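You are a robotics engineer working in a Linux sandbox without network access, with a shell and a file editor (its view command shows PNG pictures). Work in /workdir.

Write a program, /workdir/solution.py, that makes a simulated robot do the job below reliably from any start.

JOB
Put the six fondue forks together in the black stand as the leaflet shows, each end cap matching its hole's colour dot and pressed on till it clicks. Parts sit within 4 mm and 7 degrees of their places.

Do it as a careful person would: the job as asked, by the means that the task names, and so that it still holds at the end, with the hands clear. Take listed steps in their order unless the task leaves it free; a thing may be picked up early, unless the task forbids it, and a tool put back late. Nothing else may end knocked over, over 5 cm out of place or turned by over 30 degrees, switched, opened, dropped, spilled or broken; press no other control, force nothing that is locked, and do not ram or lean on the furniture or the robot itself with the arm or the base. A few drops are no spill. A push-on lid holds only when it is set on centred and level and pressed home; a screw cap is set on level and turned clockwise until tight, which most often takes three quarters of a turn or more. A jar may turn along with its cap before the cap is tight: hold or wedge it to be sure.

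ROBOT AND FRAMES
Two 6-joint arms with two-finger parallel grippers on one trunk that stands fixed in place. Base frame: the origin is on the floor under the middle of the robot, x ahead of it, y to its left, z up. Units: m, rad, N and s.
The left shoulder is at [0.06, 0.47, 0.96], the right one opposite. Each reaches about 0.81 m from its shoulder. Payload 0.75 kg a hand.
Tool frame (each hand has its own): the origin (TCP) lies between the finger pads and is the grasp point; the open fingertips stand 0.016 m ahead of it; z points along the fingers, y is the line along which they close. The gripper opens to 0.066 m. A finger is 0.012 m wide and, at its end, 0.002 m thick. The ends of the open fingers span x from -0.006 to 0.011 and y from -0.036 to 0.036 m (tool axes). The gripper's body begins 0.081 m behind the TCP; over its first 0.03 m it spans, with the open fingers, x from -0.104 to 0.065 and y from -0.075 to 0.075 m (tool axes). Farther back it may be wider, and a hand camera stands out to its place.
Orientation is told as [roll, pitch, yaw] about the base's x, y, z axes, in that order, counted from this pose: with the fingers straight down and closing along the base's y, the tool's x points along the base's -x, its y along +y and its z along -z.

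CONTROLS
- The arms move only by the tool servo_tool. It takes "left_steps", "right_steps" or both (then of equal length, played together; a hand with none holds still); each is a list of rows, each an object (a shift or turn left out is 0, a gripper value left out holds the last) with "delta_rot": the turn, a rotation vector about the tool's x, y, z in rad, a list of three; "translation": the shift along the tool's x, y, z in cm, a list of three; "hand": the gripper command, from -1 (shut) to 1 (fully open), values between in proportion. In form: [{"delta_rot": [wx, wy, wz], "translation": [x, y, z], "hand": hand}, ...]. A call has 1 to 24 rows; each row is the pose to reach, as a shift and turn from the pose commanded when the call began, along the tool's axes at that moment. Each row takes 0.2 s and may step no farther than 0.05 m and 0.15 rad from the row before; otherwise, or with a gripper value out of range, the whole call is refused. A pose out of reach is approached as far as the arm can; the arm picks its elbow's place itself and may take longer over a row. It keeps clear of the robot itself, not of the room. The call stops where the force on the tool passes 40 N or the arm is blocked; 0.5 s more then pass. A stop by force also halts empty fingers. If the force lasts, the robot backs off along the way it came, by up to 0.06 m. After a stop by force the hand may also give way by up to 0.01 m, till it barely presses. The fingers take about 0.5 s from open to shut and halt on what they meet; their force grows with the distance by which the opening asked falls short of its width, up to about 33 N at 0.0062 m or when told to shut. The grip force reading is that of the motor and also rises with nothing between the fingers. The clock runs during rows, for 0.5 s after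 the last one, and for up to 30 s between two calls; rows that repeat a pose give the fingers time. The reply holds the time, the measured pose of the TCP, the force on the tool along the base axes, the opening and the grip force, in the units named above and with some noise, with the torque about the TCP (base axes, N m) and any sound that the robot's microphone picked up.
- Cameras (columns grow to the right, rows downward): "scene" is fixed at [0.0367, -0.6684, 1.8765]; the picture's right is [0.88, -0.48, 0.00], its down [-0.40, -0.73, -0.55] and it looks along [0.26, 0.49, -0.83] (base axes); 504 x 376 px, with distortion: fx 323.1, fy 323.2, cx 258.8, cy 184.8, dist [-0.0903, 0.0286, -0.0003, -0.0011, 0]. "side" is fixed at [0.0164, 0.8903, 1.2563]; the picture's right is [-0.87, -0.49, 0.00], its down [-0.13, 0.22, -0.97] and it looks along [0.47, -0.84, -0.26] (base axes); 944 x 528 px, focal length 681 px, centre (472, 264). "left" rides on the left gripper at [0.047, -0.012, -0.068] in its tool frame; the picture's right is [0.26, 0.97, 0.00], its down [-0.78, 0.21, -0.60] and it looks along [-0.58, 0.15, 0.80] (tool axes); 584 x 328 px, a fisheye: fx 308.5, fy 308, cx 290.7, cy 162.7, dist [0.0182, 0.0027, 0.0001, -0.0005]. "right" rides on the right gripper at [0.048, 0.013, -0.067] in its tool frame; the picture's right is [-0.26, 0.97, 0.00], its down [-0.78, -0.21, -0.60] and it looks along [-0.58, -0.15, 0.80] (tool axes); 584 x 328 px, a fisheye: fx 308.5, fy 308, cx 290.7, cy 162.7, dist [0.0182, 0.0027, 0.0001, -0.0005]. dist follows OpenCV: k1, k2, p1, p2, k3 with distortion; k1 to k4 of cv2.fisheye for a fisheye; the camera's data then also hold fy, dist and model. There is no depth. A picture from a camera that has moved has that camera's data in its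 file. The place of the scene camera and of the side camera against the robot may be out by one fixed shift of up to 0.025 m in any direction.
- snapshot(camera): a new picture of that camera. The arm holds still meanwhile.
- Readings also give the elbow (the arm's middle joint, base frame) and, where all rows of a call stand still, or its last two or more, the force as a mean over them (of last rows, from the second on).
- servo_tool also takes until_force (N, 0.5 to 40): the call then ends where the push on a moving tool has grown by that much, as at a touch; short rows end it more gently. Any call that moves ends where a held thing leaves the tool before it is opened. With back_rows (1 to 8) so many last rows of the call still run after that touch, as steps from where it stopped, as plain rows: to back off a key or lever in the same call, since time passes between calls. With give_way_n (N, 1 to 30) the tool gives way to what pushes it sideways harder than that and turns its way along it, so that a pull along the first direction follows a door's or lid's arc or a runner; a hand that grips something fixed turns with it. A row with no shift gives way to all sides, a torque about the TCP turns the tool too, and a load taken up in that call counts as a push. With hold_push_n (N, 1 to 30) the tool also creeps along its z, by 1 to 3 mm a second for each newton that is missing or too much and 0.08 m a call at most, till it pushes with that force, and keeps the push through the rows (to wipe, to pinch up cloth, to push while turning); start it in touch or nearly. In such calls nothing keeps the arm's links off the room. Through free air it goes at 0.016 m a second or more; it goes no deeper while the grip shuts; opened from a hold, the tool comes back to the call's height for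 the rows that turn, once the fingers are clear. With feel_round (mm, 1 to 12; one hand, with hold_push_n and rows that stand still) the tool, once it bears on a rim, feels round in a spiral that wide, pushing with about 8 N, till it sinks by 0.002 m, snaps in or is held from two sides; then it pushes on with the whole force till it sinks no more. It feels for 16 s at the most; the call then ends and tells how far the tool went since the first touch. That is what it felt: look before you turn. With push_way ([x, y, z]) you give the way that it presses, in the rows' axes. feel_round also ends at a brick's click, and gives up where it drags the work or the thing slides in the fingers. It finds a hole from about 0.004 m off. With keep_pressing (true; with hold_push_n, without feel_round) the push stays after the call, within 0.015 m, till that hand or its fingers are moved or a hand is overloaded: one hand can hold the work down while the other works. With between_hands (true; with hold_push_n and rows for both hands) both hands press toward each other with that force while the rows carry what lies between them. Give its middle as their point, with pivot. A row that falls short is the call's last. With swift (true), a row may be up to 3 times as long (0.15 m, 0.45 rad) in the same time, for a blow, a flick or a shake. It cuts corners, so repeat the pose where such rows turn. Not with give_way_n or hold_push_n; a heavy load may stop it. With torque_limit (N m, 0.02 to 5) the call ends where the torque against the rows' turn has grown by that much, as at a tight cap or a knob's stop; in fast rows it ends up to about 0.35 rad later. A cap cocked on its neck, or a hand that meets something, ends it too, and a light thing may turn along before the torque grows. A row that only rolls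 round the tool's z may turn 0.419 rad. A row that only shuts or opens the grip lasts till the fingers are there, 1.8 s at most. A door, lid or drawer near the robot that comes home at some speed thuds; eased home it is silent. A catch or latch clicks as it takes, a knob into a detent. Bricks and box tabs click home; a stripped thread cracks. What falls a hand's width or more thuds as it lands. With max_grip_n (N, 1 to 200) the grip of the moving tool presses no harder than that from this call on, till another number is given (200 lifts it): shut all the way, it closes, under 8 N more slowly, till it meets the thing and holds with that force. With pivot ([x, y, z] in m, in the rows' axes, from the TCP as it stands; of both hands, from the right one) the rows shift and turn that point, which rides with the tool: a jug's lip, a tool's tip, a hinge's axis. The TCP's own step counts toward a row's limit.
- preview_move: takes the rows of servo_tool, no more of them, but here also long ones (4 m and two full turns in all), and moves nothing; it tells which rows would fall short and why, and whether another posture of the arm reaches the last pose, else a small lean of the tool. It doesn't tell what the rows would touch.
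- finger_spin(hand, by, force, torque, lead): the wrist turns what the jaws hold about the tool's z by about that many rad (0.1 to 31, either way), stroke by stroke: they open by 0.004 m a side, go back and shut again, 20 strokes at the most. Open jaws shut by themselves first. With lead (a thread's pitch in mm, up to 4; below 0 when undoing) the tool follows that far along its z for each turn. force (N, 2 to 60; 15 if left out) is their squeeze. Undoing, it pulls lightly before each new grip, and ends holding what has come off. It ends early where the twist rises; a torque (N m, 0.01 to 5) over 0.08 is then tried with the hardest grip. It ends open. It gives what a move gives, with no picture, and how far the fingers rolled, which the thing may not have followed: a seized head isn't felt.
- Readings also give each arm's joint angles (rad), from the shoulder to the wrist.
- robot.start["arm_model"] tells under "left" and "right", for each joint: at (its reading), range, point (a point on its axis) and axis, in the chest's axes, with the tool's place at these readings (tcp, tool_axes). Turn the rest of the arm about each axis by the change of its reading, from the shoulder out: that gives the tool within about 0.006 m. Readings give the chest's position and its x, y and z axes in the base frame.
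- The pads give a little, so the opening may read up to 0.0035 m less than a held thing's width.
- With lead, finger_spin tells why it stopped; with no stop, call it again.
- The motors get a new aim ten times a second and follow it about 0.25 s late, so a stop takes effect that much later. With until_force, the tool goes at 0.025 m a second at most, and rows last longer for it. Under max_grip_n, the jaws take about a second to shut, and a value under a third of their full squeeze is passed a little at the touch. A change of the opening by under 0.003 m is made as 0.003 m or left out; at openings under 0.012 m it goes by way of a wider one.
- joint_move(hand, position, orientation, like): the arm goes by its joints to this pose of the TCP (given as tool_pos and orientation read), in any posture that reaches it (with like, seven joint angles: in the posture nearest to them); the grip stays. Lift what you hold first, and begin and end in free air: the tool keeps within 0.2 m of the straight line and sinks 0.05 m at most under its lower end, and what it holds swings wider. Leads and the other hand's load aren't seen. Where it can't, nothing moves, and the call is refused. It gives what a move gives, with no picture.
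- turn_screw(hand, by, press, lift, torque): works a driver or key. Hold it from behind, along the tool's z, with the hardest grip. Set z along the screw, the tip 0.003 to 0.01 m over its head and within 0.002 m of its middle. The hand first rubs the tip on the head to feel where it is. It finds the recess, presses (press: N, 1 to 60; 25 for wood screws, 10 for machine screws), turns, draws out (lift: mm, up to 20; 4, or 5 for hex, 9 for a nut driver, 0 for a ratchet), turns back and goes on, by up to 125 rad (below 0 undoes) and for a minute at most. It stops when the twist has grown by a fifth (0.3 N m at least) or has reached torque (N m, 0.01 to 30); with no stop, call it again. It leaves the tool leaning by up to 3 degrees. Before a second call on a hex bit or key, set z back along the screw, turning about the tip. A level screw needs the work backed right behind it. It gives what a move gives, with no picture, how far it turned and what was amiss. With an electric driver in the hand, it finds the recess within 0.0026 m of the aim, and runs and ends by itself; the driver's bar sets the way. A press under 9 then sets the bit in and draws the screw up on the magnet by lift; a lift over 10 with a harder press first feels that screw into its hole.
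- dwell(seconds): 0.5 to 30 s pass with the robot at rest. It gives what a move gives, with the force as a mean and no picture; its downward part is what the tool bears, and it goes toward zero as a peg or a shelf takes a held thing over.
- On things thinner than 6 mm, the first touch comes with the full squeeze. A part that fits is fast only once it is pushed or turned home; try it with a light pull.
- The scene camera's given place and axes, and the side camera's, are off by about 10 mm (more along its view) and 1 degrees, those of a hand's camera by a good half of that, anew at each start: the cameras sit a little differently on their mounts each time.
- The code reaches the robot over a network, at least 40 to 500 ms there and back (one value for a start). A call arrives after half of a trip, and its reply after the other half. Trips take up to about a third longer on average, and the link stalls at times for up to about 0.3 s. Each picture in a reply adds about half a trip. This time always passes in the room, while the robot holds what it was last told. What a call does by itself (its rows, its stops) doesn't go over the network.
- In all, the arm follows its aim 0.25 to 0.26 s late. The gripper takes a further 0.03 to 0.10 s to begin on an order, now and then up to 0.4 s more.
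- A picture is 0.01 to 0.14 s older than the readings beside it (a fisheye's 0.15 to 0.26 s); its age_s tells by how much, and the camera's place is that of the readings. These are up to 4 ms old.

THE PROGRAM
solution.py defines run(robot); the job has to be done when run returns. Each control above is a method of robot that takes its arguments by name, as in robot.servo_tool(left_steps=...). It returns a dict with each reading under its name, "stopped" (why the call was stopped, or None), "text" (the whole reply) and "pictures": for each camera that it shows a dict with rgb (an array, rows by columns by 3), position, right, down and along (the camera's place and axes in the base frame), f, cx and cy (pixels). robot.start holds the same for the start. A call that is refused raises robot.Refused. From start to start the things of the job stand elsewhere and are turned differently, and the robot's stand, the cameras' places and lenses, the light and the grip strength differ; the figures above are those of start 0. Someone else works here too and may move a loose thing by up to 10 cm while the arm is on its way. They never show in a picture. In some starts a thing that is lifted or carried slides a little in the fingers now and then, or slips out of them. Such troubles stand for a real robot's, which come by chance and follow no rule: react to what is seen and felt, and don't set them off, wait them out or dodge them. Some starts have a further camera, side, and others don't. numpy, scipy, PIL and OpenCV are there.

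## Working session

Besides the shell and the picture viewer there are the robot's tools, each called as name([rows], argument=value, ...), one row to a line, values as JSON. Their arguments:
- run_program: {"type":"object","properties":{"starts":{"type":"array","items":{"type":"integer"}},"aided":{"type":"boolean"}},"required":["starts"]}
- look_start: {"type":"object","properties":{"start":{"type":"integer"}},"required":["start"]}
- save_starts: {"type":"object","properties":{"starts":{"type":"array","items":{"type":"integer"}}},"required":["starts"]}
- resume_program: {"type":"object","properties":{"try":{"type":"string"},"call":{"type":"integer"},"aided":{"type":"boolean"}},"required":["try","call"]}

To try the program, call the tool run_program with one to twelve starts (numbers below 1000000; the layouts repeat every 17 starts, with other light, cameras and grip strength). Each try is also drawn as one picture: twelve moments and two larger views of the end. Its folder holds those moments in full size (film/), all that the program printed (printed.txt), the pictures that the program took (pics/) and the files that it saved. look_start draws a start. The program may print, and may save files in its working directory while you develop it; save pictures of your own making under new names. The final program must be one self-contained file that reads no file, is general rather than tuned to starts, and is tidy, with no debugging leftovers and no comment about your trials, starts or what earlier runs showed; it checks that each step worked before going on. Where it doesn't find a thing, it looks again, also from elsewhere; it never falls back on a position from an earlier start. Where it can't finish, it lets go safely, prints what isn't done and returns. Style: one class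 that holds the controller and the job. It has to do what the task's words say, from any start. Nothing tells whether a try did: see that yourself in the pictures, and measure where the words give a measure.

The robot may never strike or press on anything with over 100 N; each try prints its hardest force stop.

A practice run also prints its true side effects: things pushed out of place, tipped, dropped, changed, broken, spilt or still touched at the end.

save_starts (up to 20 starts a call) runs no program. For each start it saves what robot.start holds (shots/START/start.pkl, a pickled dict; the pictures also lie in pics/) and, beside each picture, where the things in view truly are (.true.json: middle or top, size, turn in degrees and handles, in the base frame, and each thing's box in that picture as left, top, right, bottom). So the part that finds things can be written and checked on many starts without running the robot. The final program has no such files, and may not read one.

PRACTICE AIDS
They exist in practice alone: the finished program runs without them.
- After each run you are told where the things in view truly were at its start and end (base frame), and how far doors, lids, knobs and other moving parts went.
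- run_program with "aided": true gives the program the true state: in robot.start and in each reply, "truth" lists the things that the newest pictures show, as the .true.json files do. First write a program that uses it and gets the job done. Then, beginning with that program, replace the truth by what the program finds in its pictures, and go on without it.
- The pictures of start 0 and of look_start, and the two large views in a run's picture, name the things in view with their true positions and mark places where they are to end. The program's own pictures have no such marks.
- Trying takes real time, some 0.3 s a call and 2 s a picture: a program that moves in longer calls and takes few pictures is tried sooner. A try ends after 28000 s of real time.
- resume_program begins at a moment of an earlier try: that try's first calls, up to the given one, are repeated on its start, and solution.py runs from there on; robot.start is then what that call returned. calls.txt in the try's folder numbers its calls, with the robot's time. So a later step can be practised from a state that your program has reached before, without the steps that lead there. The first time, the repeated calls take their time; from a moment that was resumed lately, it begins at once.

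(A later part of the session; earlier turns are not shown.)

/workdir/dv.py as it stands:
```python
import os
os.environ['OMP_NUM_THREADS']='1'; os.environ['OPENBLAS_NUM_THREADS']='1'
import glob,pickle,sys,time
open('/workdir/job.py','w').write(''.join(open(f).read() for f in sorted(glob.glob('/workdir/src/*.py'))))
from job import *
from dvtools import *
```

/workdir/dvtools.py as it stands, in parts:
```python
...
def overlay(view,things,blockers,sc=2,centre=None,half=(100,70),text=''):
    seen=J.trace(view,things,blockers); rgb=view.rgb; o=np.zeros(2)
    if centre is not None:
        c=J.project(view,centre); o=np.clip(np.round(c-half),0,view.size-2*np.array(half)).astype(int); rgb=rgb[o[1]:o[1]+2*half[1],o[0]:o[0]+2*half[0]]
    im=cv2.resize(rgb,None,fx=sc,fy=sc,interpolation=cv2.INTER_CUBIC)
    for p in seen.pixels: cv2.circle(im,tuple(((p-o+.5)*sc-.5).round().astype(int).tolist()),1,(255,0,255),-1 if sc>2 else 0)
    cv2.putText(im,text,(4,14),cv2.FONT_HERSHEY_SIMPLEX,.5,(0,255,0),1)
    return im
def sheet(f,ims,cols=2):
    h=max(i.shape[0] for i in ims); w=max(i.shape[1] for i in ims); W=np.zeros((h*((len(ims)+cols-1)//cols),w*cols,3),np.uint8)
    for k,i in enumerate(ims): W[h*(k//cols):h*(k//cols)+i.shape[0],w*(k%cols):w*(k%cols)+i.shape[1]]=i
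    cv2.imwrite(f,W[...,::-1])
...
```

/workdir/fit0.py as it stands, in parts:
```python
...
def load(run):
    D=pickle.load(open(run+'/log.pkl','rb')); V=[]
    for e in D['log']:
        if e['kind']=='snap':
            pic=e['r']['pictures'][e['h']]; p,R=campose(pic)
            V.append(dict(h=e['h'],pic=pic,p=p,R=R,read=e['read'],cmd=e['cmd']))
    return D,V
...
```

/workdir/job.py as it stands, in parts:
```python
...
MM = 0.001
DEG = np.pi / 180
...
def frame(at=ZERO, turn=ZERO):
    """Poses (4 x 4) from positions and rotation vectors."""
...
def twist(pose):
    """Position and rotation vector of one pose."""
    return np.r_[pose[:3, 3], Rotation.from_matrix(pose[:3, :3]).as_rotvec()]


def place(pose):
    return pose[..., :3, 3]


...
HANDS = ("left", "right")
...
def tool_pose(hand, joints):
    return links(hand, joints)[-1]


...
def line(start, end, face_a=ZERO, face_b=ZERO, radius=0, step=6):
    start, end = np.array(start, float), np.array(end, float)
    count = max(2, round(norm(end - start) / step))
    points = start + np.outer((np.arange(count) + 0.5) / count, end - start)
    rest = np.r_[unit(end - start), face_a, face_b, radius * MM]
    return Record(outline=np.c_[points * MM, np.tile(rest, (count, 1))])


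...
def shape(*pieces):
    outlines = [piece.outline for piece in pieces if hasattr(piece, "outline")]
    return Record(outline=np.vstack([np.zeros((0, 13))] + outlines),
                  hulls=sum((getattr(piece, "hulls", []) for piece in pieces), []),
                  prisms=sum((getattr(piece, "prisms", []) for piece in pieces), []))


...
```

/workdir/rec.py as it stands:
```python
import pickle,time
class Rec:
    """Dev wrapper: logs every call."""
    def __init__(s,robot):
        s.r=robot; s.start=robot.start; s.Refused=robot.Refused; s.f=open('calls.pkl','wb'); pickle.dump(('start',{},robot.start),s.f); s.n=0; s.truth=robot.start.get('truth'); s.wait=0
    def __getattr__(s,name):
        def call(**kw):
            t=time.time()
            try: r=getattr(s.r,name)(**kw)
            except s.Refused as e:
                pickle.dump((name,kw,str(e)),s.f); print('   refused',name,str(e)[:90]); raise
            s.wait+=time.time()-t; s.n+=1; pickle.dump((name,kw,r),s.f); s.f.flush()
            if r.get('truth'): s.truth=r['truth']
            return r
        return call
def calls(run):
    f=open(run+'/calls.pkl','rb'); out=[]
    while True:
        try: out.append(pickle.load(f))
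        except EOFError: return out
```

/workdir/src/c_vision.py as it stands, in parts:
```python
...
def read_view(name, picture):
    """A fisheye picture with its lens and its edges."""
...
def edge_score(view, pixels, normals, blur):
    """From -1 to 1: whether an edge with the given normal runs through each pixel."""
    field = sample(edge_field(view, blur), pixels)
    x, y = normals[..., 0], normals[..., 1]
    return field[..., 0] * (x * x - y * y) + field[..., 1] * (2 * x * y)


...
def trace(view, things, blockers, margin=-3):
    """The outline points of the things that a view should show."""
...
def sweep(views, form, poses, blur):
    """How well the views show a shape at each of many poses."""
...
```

run_program(starts=[0,1,2,3], aided=true)

```text
start 0: the program ran to its end; ended at 130 s after 51 calls; force stops 0; side effects: none; picture: runs/010_start0/film.png
truly, at the start (base frame, m): fork stand middle [0.505, -0.01, 0.97], turned -90.0 degrees; fork stem middle [0.406, -0.243, 1.023], turned -66.0 degrees; fork handle middle [0.386, 0.118, 0.953], turned -87.0 degrees; fork stem middle [0.445, -0.226, 1.023], turned -66.0 degrees; fork handle middle [0.388, 0.076, 0.953], turned -87.0 degrees; fork stem middle [0.423, -0.279, 1.023], turned -66.0 degrees; fork handle middle [0.39, 0.034, 0.953], turned -87.0 degrees; fork stem middle [0.461, -0.262, 1.023], turned -66.0 degrees; fork handle middle [0.392, -0.008, 0.953], turned -87.0 degrees; fork stem middle [0.439, -0.316, 1.023], turned -66.0 degrees; fork handle middle [0.394, -0.05, 0.953], turned -87.0 degrees; fork stem middle [0.477, -0.299, 1.023], turned -66.0 degrees; fork handle middle [0.396, -0.092, 0.953], turned -87.0 degrees; end cap middle [0.346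, -0.011, 0.92], turned -87.0 degrees; end cap middle [0.351, -0.095, 0.92], turned -87.0 degrees; end cap middle [0.319, 0.186, 0.908], turned -13.0 degrees
truly, at the end (base frame, m): fork stand middle [0.505, -0.01, 0.97], turned -90.0 degrees; fork stem middle [0.406, -0.243, 1.023], turned -66.0 degrees; fork handle middle [0.386, 0.118, 0.953], turned -87.0 degrees; fork stem middle [0.445, -0.226, 1.023], turned -66.0 degrees; fork handle middle [0.388, 0.076, 0.953], turned -87.0 degrees; fork stem middle [0.423, -0.279, 1.023], turned -66.0 degrees; fork handle middle [0.39, 0.034, 0.953], turned -87.0 degrees; fork stem middle [0.461, -0.262, 1.023], turned -66.0 degrees; fork handle middle [0.392, -0.008, 0.953], turned -87.0 degrees; fork stem middle [0.439, -0.316, 1.023], turned -66.0 degrees; fork handle middle [0.394, -0.05, 0.953], turned -87.0 degrees; fork stem middle [0.477, -0.299, 1.023], turned -66.0 degrees; fork handle middle [0.396, -0.092, 0.953], turned -87.0 degrees; end cap middle [0.346, -0.011, 0.92], turned -87.0 degrees; end cap middle [0.351, -0.095, 0.92], turned -87.0 degrees; end cap middle [0.319, 0.186, 0.908], turned -13.0 degrees
stand [501.02 -10.71] -90.14601706391757 [0.66, 0.54, 0.6, 0.56, 0.64, 0.65, 0.69, 0.56, 0.54, 0.65, 0.6, 0.57] 51 153 164
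left [ 0.1   0.03  0.01 -0.34  1.55 -1.03] [0.83]
right [ 0.17 -0.15 -0.02 -0.56  1.47 -2.61] [0.76]

start 1: the program ran to its end; ended at 111 s after 48 calls; force stops 0; side effects: none; picture: runs/010_start1/film.png
truly, at the start (base frame, m): fork stand middle [0.485, 0.093, 0.97], turned -97.0 degrees; fork stem middle [0.449, -0.153, 1.023], turned -114.0 degrees; fork handle middle [0.366, 0.203, 0.953], turned -91.0 degrees; fork stem middle [0.487, -0.169, 1.023], turned -114.0 degrees; fork handle middle [0.365, 0.161, 0.953], turned -91.0 degrees; fork stem middle [0.433, -0.189, 1.023], turned -114.0 degrees; fork handle middle [0.364, 0.119, 0.953], turned -91.0 degrees; fork stem middle [0.471, -0.206, 1.023], turned -114.0 degrees; fork handle middle [0.363, 0.077, 0.953], turned -91.0 degrees; fork stem middle [0.417, -0.226, 1.023], turned -114.0 degrees; fork handle middle [0.362, 0.035, 0.953], turned -91.0 degrees; fork stem middle [0.455, -0.243, 1.023], turned -114.0 degrees; fork handle middle [0.361, -0.007, 0.953], turned -91.0 degrees; end cap middle [0.317, 0.078, 0.92], turned -91.0 degrees; end cap middle [0.315, -0.006, 0.92], turned -91.0 degrees; end cap middle [0.319, 0.254, 0.908], turned 29.0 degrees
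truly, at the end (base frame, m): fork stand middle [0.485, 0.093, 0.97], turned -97.0 degrees; fork stem middle [0.449, -0.153, 1.023], turned -114.0 degrees; fork handle middle [0.366, 0.203, 0.953], turned -91.0 degrees; fork stem middle [0.487, -0.169, 1.023], turned -114.0 degrees; fork handle middle [0.365, 0.161, 0.953], turned -91.0 degrees; fork stem middle [0.433, -0.189, 1.023], turned -114.0 degrees; fork handle middle [0.364, 0.119, 0.953], turned -91.0 degrees; fork stem middle [0.471, -0.206, 1.023], turned -114.0 degrees; fork handle middle [0.363, 0.077, 0.953], turned -91.0 degrees; fork stem middle [0.417, -0.226, 1.023], turned -114.0 degrees; fork handle middle [0.362, 0.035, 0.953], turned -91.0 degrees; fork stem middle [0.455, -0.243, 1.023], turned -114.0 degrees; fork handle middle [0.361, -0.007, 0.953], turned -91.0 degrees; end cap middle [0.317, 0.078, 0.92], turned -91.0 degrees; end cap middle [0.315, -0.006, 0.92], turned -91.0 degrees; end cap middle [0.319, 0.254, 0.908], turned 29.0 degrees
stand [486.25  85.57] -97.34527841466198 [0.68, 0.55, 0.6, 0.69, 0.57, 0.61, 0.63, 0.53, 0.66, 0.5, 0.6, 0.57] 48 131 143
left [ 0.06 -0.44  0.27 -2.53 -1.83 -1.02] [0.72]
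right [-0.35 -0.24  0.42 -0.93  1.5   0.04] [0.77]

start 2: the program ran to its end; ended at 97 s after 46 calls; force stops 0; side effects: none; picture: runs/010_start2/film.png
truly, at the start (base frame, m): fork stand middle [0.555, 0.14, 0.97], turned -90.0 degrees; fork stem middle [0.444, -0.059, 1.023], turned -93.0 degrees; fork handle middle [0.425, 0.255, 0.953], turned -92.0 degrees; fork stem middle [0.486, -0.062, 1.023], turned -93.0 degrees; fork handle middle [0.424, 0.213, 0.953], turned -92.0 degrees; fork stem middle [0.442, -0.099, 1.023], turned -93.0 degrees; fork handle middle [0.423, 0.171, 0.953], turned -92.0 degrees; fork stem middle [0.484, -0.101, 1.023], turned -93.0 degrees; fork handle middle [0.422, 0.129, 0.953], turned -92.0 degrees; fork stem middle [0.44, -0.139, 1.023], turned -93.0 degrees; fork handle middle [0.42, 0.087, 0.953], turned -92.0 degrees; fork stem middle [0.482, -0.141, 1.023], turned -93.0 degrees; fork handle middle [0.419, 0.045, 0.953], turned -92.0 degrees; end cap middle [0.495, 0.132, 0.908], turned -119.0 degrees; end cap middle [0.373, 0.046, 0.92], turned -92.0 degrees; end cap middle [0.408, 0.31, 0.908], turned 180.0 degrees
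truly, at the end (base frame, m): fork stand middle [0.555, 0.14, 0.97], turned -90.0 degrees; fork stem middle [0.444, -0.059, 1.023], turned -93.0 degrees; fork handle middle [0.425, 0.255, 0.953], turned -92.0 degrees; fork stem middle [0.486, -0.062, 1.023], turned -93.0 degrees; fork handle middle [0.424, 0.213, 0.953], turned -92.0 degrees; fork stem middle [0.442, -0.099, 1.023], turned -93.0 degrees; fork handle middle [0.423, 0.171, 0.953], turned -92.0 degrees; fork stem middle [0.484, -0.101, 1.023], turned -93.0 degrees; fork handle middle [0.422, 0.129, 0.953], turned -92.0 degrees; fork stem middle [0.44, -0.139, 1.023], turned -93.0 degrees; fork handle middle [0.42, 0.087, 0.953], turned -92.0 degrees; fork stem middle [0.482, -0.141, 1.023], turned -93.0 degrees; fork handle middle [0.419, 0.045, 0.953], turned -92.0 degrees; end cap middle [0.495, 0.132, 0.908], turned -119.0 degrees; end cap middle [0.373, 0.046, 0.92], turned -92.0 degrees; end cap middle [0.408, 0.31, 0.908], turned 180.0 degrees
stand [559.61 147.42] -89.42687999533804 [0.66, 0.56, 0.59, 0.65, 0.62, 0.56, 0.55, 0.6, 0.54, 0.63, 0.6, 0.56] 46 119 131
left [ 0.78 -0.03  0.22  0.67  0.31 -0.26] [0.71]
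right [ 0.53  0.24 -0.21  0.61 -2.9  -0.94] [0.78]

start 3: the program ran to its end; ended at 141 s after 51 calls; force stops 0; side effects: none; picture: runs/010_start3/film.png
truly, at the start (base frame, m): fork stand middle [0.505, 0.04, 0.97], turned -90.0 degrees; fork stem middle [0.377, -0.142, 1.023], turned -104.0 degrees; fork handle middle [0.373, 0.17, 0.953], turned -86.0 degrees; fork stem middle [0.417, -0.153, 1.023], turned -104.0 degrees; fork handle middle [0.376, 0.128, 0.953], turned -86.0 degrees; fork stem middle [0.367, -0.181, 1.023], turned -104.0 degrees; fork handle middle [0.378, 0.086, 0.953], turned -86.0 degrees; fork stem middle [0.408, -0.191, 1.023], turned -104.0 degrees; fork handle middle [0.381, 0.044, 0.953], turned -86.0 degrees; fork stem middle [0.357, -0.22, 1.023], turned -104.0 degrees; fork handle middle [0.383, 0.002, 0.953], turned -86.0 degrees; fork stem middle [0.398, -0.23, 1.023], turned -104.0 degrees; fork handle middle [0.386, -0.04, 0.953], turned -86.0 degrees; end cap middle [0.335, 0.041, 0.92], turned -86.0 degrees; end cap middle [0.331, -0.03, 0.92], turned 7.0 degrees; end cap middle [0.336, 0.253, 0.908], turned 66.0 degrees
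truly, at the end (base frame, m): fork stand middle [0.505, 0.04, 0.97], turned -90.0 degrees; fork stem middle [0.377, -0.142, 1.023], turned -104.0 degrees; fork handle middle [0.373, 0.17, 0.953], turned -86.0 degrees; fork stem middle [0.417, -0.153, 1.023], turned -104.0 degrees; fork handle middle [0.376, 0.128, 0.953], turned -86.0 degrees; fork stem middle [0.367, -0.181, 1.023], turned -104.0 degrees; fork handle middle [0.378, 0.086, 0.953], turned -86.0 degrees; fork stem middle [0.408, -0.191, 1.023], turned -104.0 degrees; fork handle middle [0.381, 0.044, 0.953], turned -86.0 degrees; fork stem middle [0.357, -0.22, 1.023], turned -104.0 degrees; fork handle middle [0.383, 0.002, 0.953], turned -86.0 degrees; fork stem middle [0.398, -0.23, 1.023], turned -104.0 degrees; fork handle middle [0.386, -0.04, 0.953], turned -86.0 degrees; end cap middle [0.335, 0.041, 0.92], turned -86.0 degrees; end cap middle [0.331, -0.03, 0.92], turned 7.0 degrees; end cap middle [0.336, 0.253, 0.908], turned 66.0 degrees
stand [507.82  42.59] -90.10773640497021 [0.63, 0.58, 0.62, 0.62, 0.57, 0.55, 0.67, 0.46, 0.51, 0.6, 0.62, 0.68] 51 158 170
left [-1.16  0.47 -0.48  3.66  0.24  0.67] [0.8]
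right [-0.74 -0.31  0.19  2.63 -0.96 -5.34] [0.74]
```

```bash
cd /workdir; cat > f5.py <<'E'
from dv import *
from rec import calls
from scipy.optimize import least_squares
data=[]
for run in sorted(glob.glob('runs/010_*')):
    job,views=pickle.load(open(run+'/state.pkl','rb')); T=calls(run)[0][2]['truth']; t=[t for t in T if t['name']=='fork stand'][0]
    data.append((job,views,frame((*t['centre'][:2],.9),t['yaw']*DEG*Z)))
def res(x,mode,raw=False):
    out=[];g=frame(x[:3]*(mode>0),x[3]*Y*(mode>0))
    for k,(job,views,S) in enumerate(data):
        y=x[4+27*k:4+27*(k+1)]; st=S@frame((*y[12:14],0),y[14]*Z)
        for i,h in enumerate(HANDS):
            V=[v for v in views if v.hand==h]; m=frame(y[15+6*i:18+6*i],y[18+6*i:21+6*i]) if mode>1 else np.eye(4)
            P=inv(st)@tool_pose(h,np.array([v.read for v in V])+y[6*i:6*i+6])@g@m@job.arms[h].mount
            for v,p in zip(V,P):
                e=twist(v.to_stand@p); out.append(e if raw else v.weight@e)
        if not raw: out+= [y[:12]/(2.5*DEG),y[15:]/np.tile(np.repeat([.7*MM,.3*DEG],3),2)]
    return np.array(out) if raw else np.concatenate(out+[x[:4]/.02])
for mode in (0,1,2):
    r=least_squares(res,np.zeros(4+27*len(data)),args=(mode,),x_scale=.01); e=res(r.x,mode,True)
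    print(mode,round(r.cost),'gauge',r.x[:4]*1000,'rms',e.std(0)*1000,'stand err',[(r.x[4+27*k+12:4+27*k+15]*1000).round(1).tolist() for k in range(len(data))])
    if mode==2: print(np.array([r.x[4+27*k+15:4+27*k+27] for k in range(len(data))])*1000)
print(np.array([np.sqrt(np.diag(inv(v.weight.T@v.weight))) for v in views]).mean(0)*1000)
print(np.array([v.read for v in views]))
E
python3 f5.py
```

```text
0 231 gauge [0. 0. 0. 0.] rms [2.31 2.6  1.51 7.14 4.67 2.93] stand err [[0.7, -4.1, -2.9], [7.3, 2.0, -5.7], [-7.4, 4.7, 9.6], [-2.6, 2.8, -2.1]]
1 173 gauge [ 2.22  0.32 -1.34 -2.02] rms [1.88 2.31 1.44 6.96 4.15 2.94] stand err [[0.2, -6.4, -3.7], [6.9, -0.3, -5.5], [-7.5, 2.0, 8.4], [-2.6, 0.4, -2.3]]
2 141 gauge [ 2.24  0.37 -1.53 -1.79] rms [1.7  2.12 1.39 6.29 3.98 2.5 ] stand err [[0.2, -5.9, -2.8], [6.3, -0.3, -4.0], [-6.8, 2.2, 7.9], [-2.8, 0.6, -0.7]]
[[ 0.41  0.57 -0.04  2.28 -2.38 -0.31 -0.05 -0.16  0.57 -0.84  4.47 -0.65]
 [-0.26 -0.18 -0.83  1.25 -1.5  -0.25 -0.17 -0.38  0.52 -0.72  1.77  0.03]
 [ 0.06 -0.18  0.02  1.87 -3.48 -0.04 -0.17 -0.04 -0.36 -1.08 -0.48 -0.2 ]
 [ 0.31  0.31  0.35 -0.3  -2.23  0.13 -0.15  0.05 -0.23 -2.44  3.71 -1.35]]
[1.46 1.62 1.02 4.14 3.6  2.37]
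[[-1.05  0.41  0.26  0.39  2.08 -0.53]
 [-0.74 -0.82  2.57 -1.52  0.29  1.26]
 [-1.31 -0.45  1.98  0.63  1.03 -1.66]
 [-0.57 -0.33  1.52 -0.53  1.35 -0.35]
 [-1.5   0.42  1.02  0.76  1.42 -2.22]
 [-1.16 -0.47  2.61  2.79  0.26  2.35]
 [ 1.05  0.38  0.34 -0.39  2.03  0.55]
 [ 0.89 -0.39  2.2   1.22  0.62 -0.36]
 [ 1.28 -0.31  2.35 -2.39  0.41 -2.82]
 [ 1.51 -0.24  1.83 -0.9   1.01  1.99]
 [ 1.07 -0.11  1.37  0.07  1.47  0.79]
 [ 1.4   0.5   1.03 -1.05  1.13  2.32]]
```

View /workdir/runs/010_start2/survey.png

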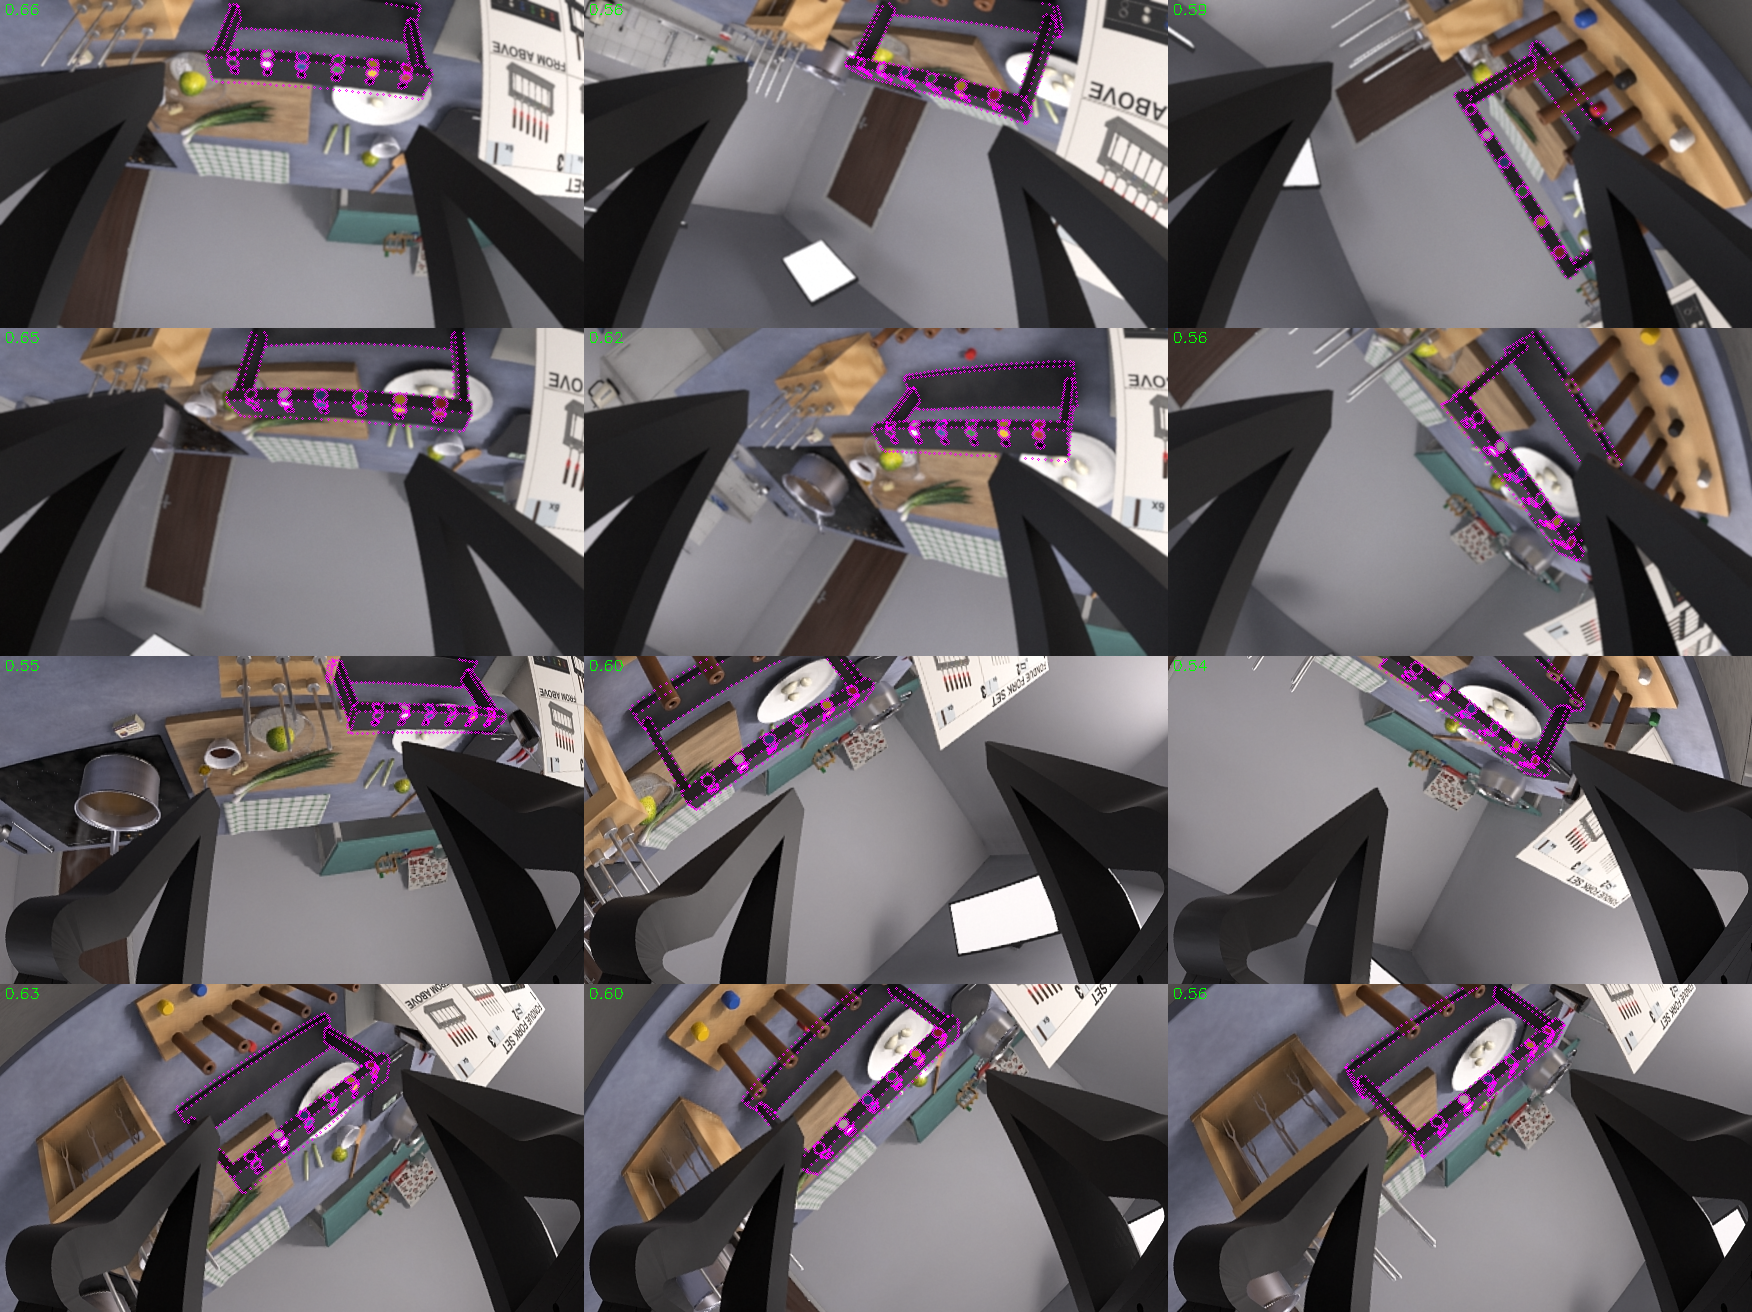

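```bash
cd /workdir; cat >> dvtools.py <<'E'
def revive(views):
    for v in views:
        v.slopes=J.read_view('',dict(rgb=v.rgb,f=1,fy=1,dist=[0]*4,cx=0,cy=0)).slopes; v.fields={}
    return views
E
cat > f6.py <<'E'
from dv import *
rng=np.random.default_rng(0)
def mk(W,H,lean,z0=0):
    up=np.array([0,np.sin(lean*DEG),np.cos(lean*DEG)]); c=[z0*Z,z0*Z+up*H,z0*Z+up*H-W*X,z0*Z-W*X]
    return shape(*(line(c[i],c[(i+1)%4],step=(H,W)[i%2]/30) for i in range(4)))
ims=[]
for run in sorted(glob.glob('runs/010_*')):
    job,views=pickle.load(open(run+'/state.pkl','rb')); revive(views); S=job.stand.pose
    best=[]
    g=np.stack(np.meshgrid(np.arange(.3,.52,.008),S[1,3]+np.arange(.1,.26,.008),[.9]),-1).reshape(-1,3)
    def sc(x,blur):
        t=Record(name='l',shape=mk(x[3],x[4],x[5]),pose=frame((x[0]*MM,x[1]*MM,.9),x[2]*DEG*Z)); s=0;n=0
        for v in views:
            se=trace(v,[t],[])
            if len(se.points): s+=edge_score(v,se.pixels[None],se.normals,blur).sum(); n+=len(se.points)
        return s/300,t
    for lean in (20,25,30,35):
        for yaw in np.arange(-110,-30,5):
            P=frame(g,yaw*DEG*Z); sh=mk(455,330,lean); sh.outline=sh.outline[:90:1][np.r_[0:45]]
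            mid=frame((-.05,.08,.2)); sh.outline[:,:3]-=place(mid)
            s=sweep(views,sh,P@mid,3); best.append((s.max(),lean,yaw,g[s.argmax()]))
    s,lean,yaw,p=max(best,key=lambda a:a[0]); x=np.array([p[0]*1000,p[1]*1000,yaw,455,330,lean])
    for blur,k in ((3,1),(1.5,.4),(.7,.15)):
        cur=sc(x,blur)[0]
        for i in range(250):
            y=x+rng.normal(size=6)*[4,4,2,10,8,1.2]*k*(rng.random(6)<.5); s=sc(y,blur)[0]
            if s>cur: x,cur=y,s
    print(run,x,cur,place(S)); t=sc(x,1)[1]
    vs=sorted(views,key=lambda v:-len(trace(v,[t],[]).points))[:2]; ims+=[overlay(v,[t],[],1) for v in vs]
sheet('v/a.png',ims,4)
E
time python3 f6.py
```

```text
runs/010_start0 [336.49 161.29 -88.95 422.31 312.75  31.83] 0.9249073950153606 [ 0.5  -0.01  0.9 ]
runs/010_start1 [340.14 259.62 -87.32 344.25 323.28  34.66] 0.7812176389112984 [0.49 0.09 0.9 ]
runs/010_start2 [398.48 330.21 -86.47 399.47 323.94  34.4 ] 0.8931653888501944 [0.56 0.15 0.9 ]
runs/010_start3 [369.26 229.16 -89.12 424.28 307.79  29.91] 0.968012904391385 [0.51 0.04 0.9 ]
real	0m55.209s
user	0m54.621s
sys	0m0.412s
```

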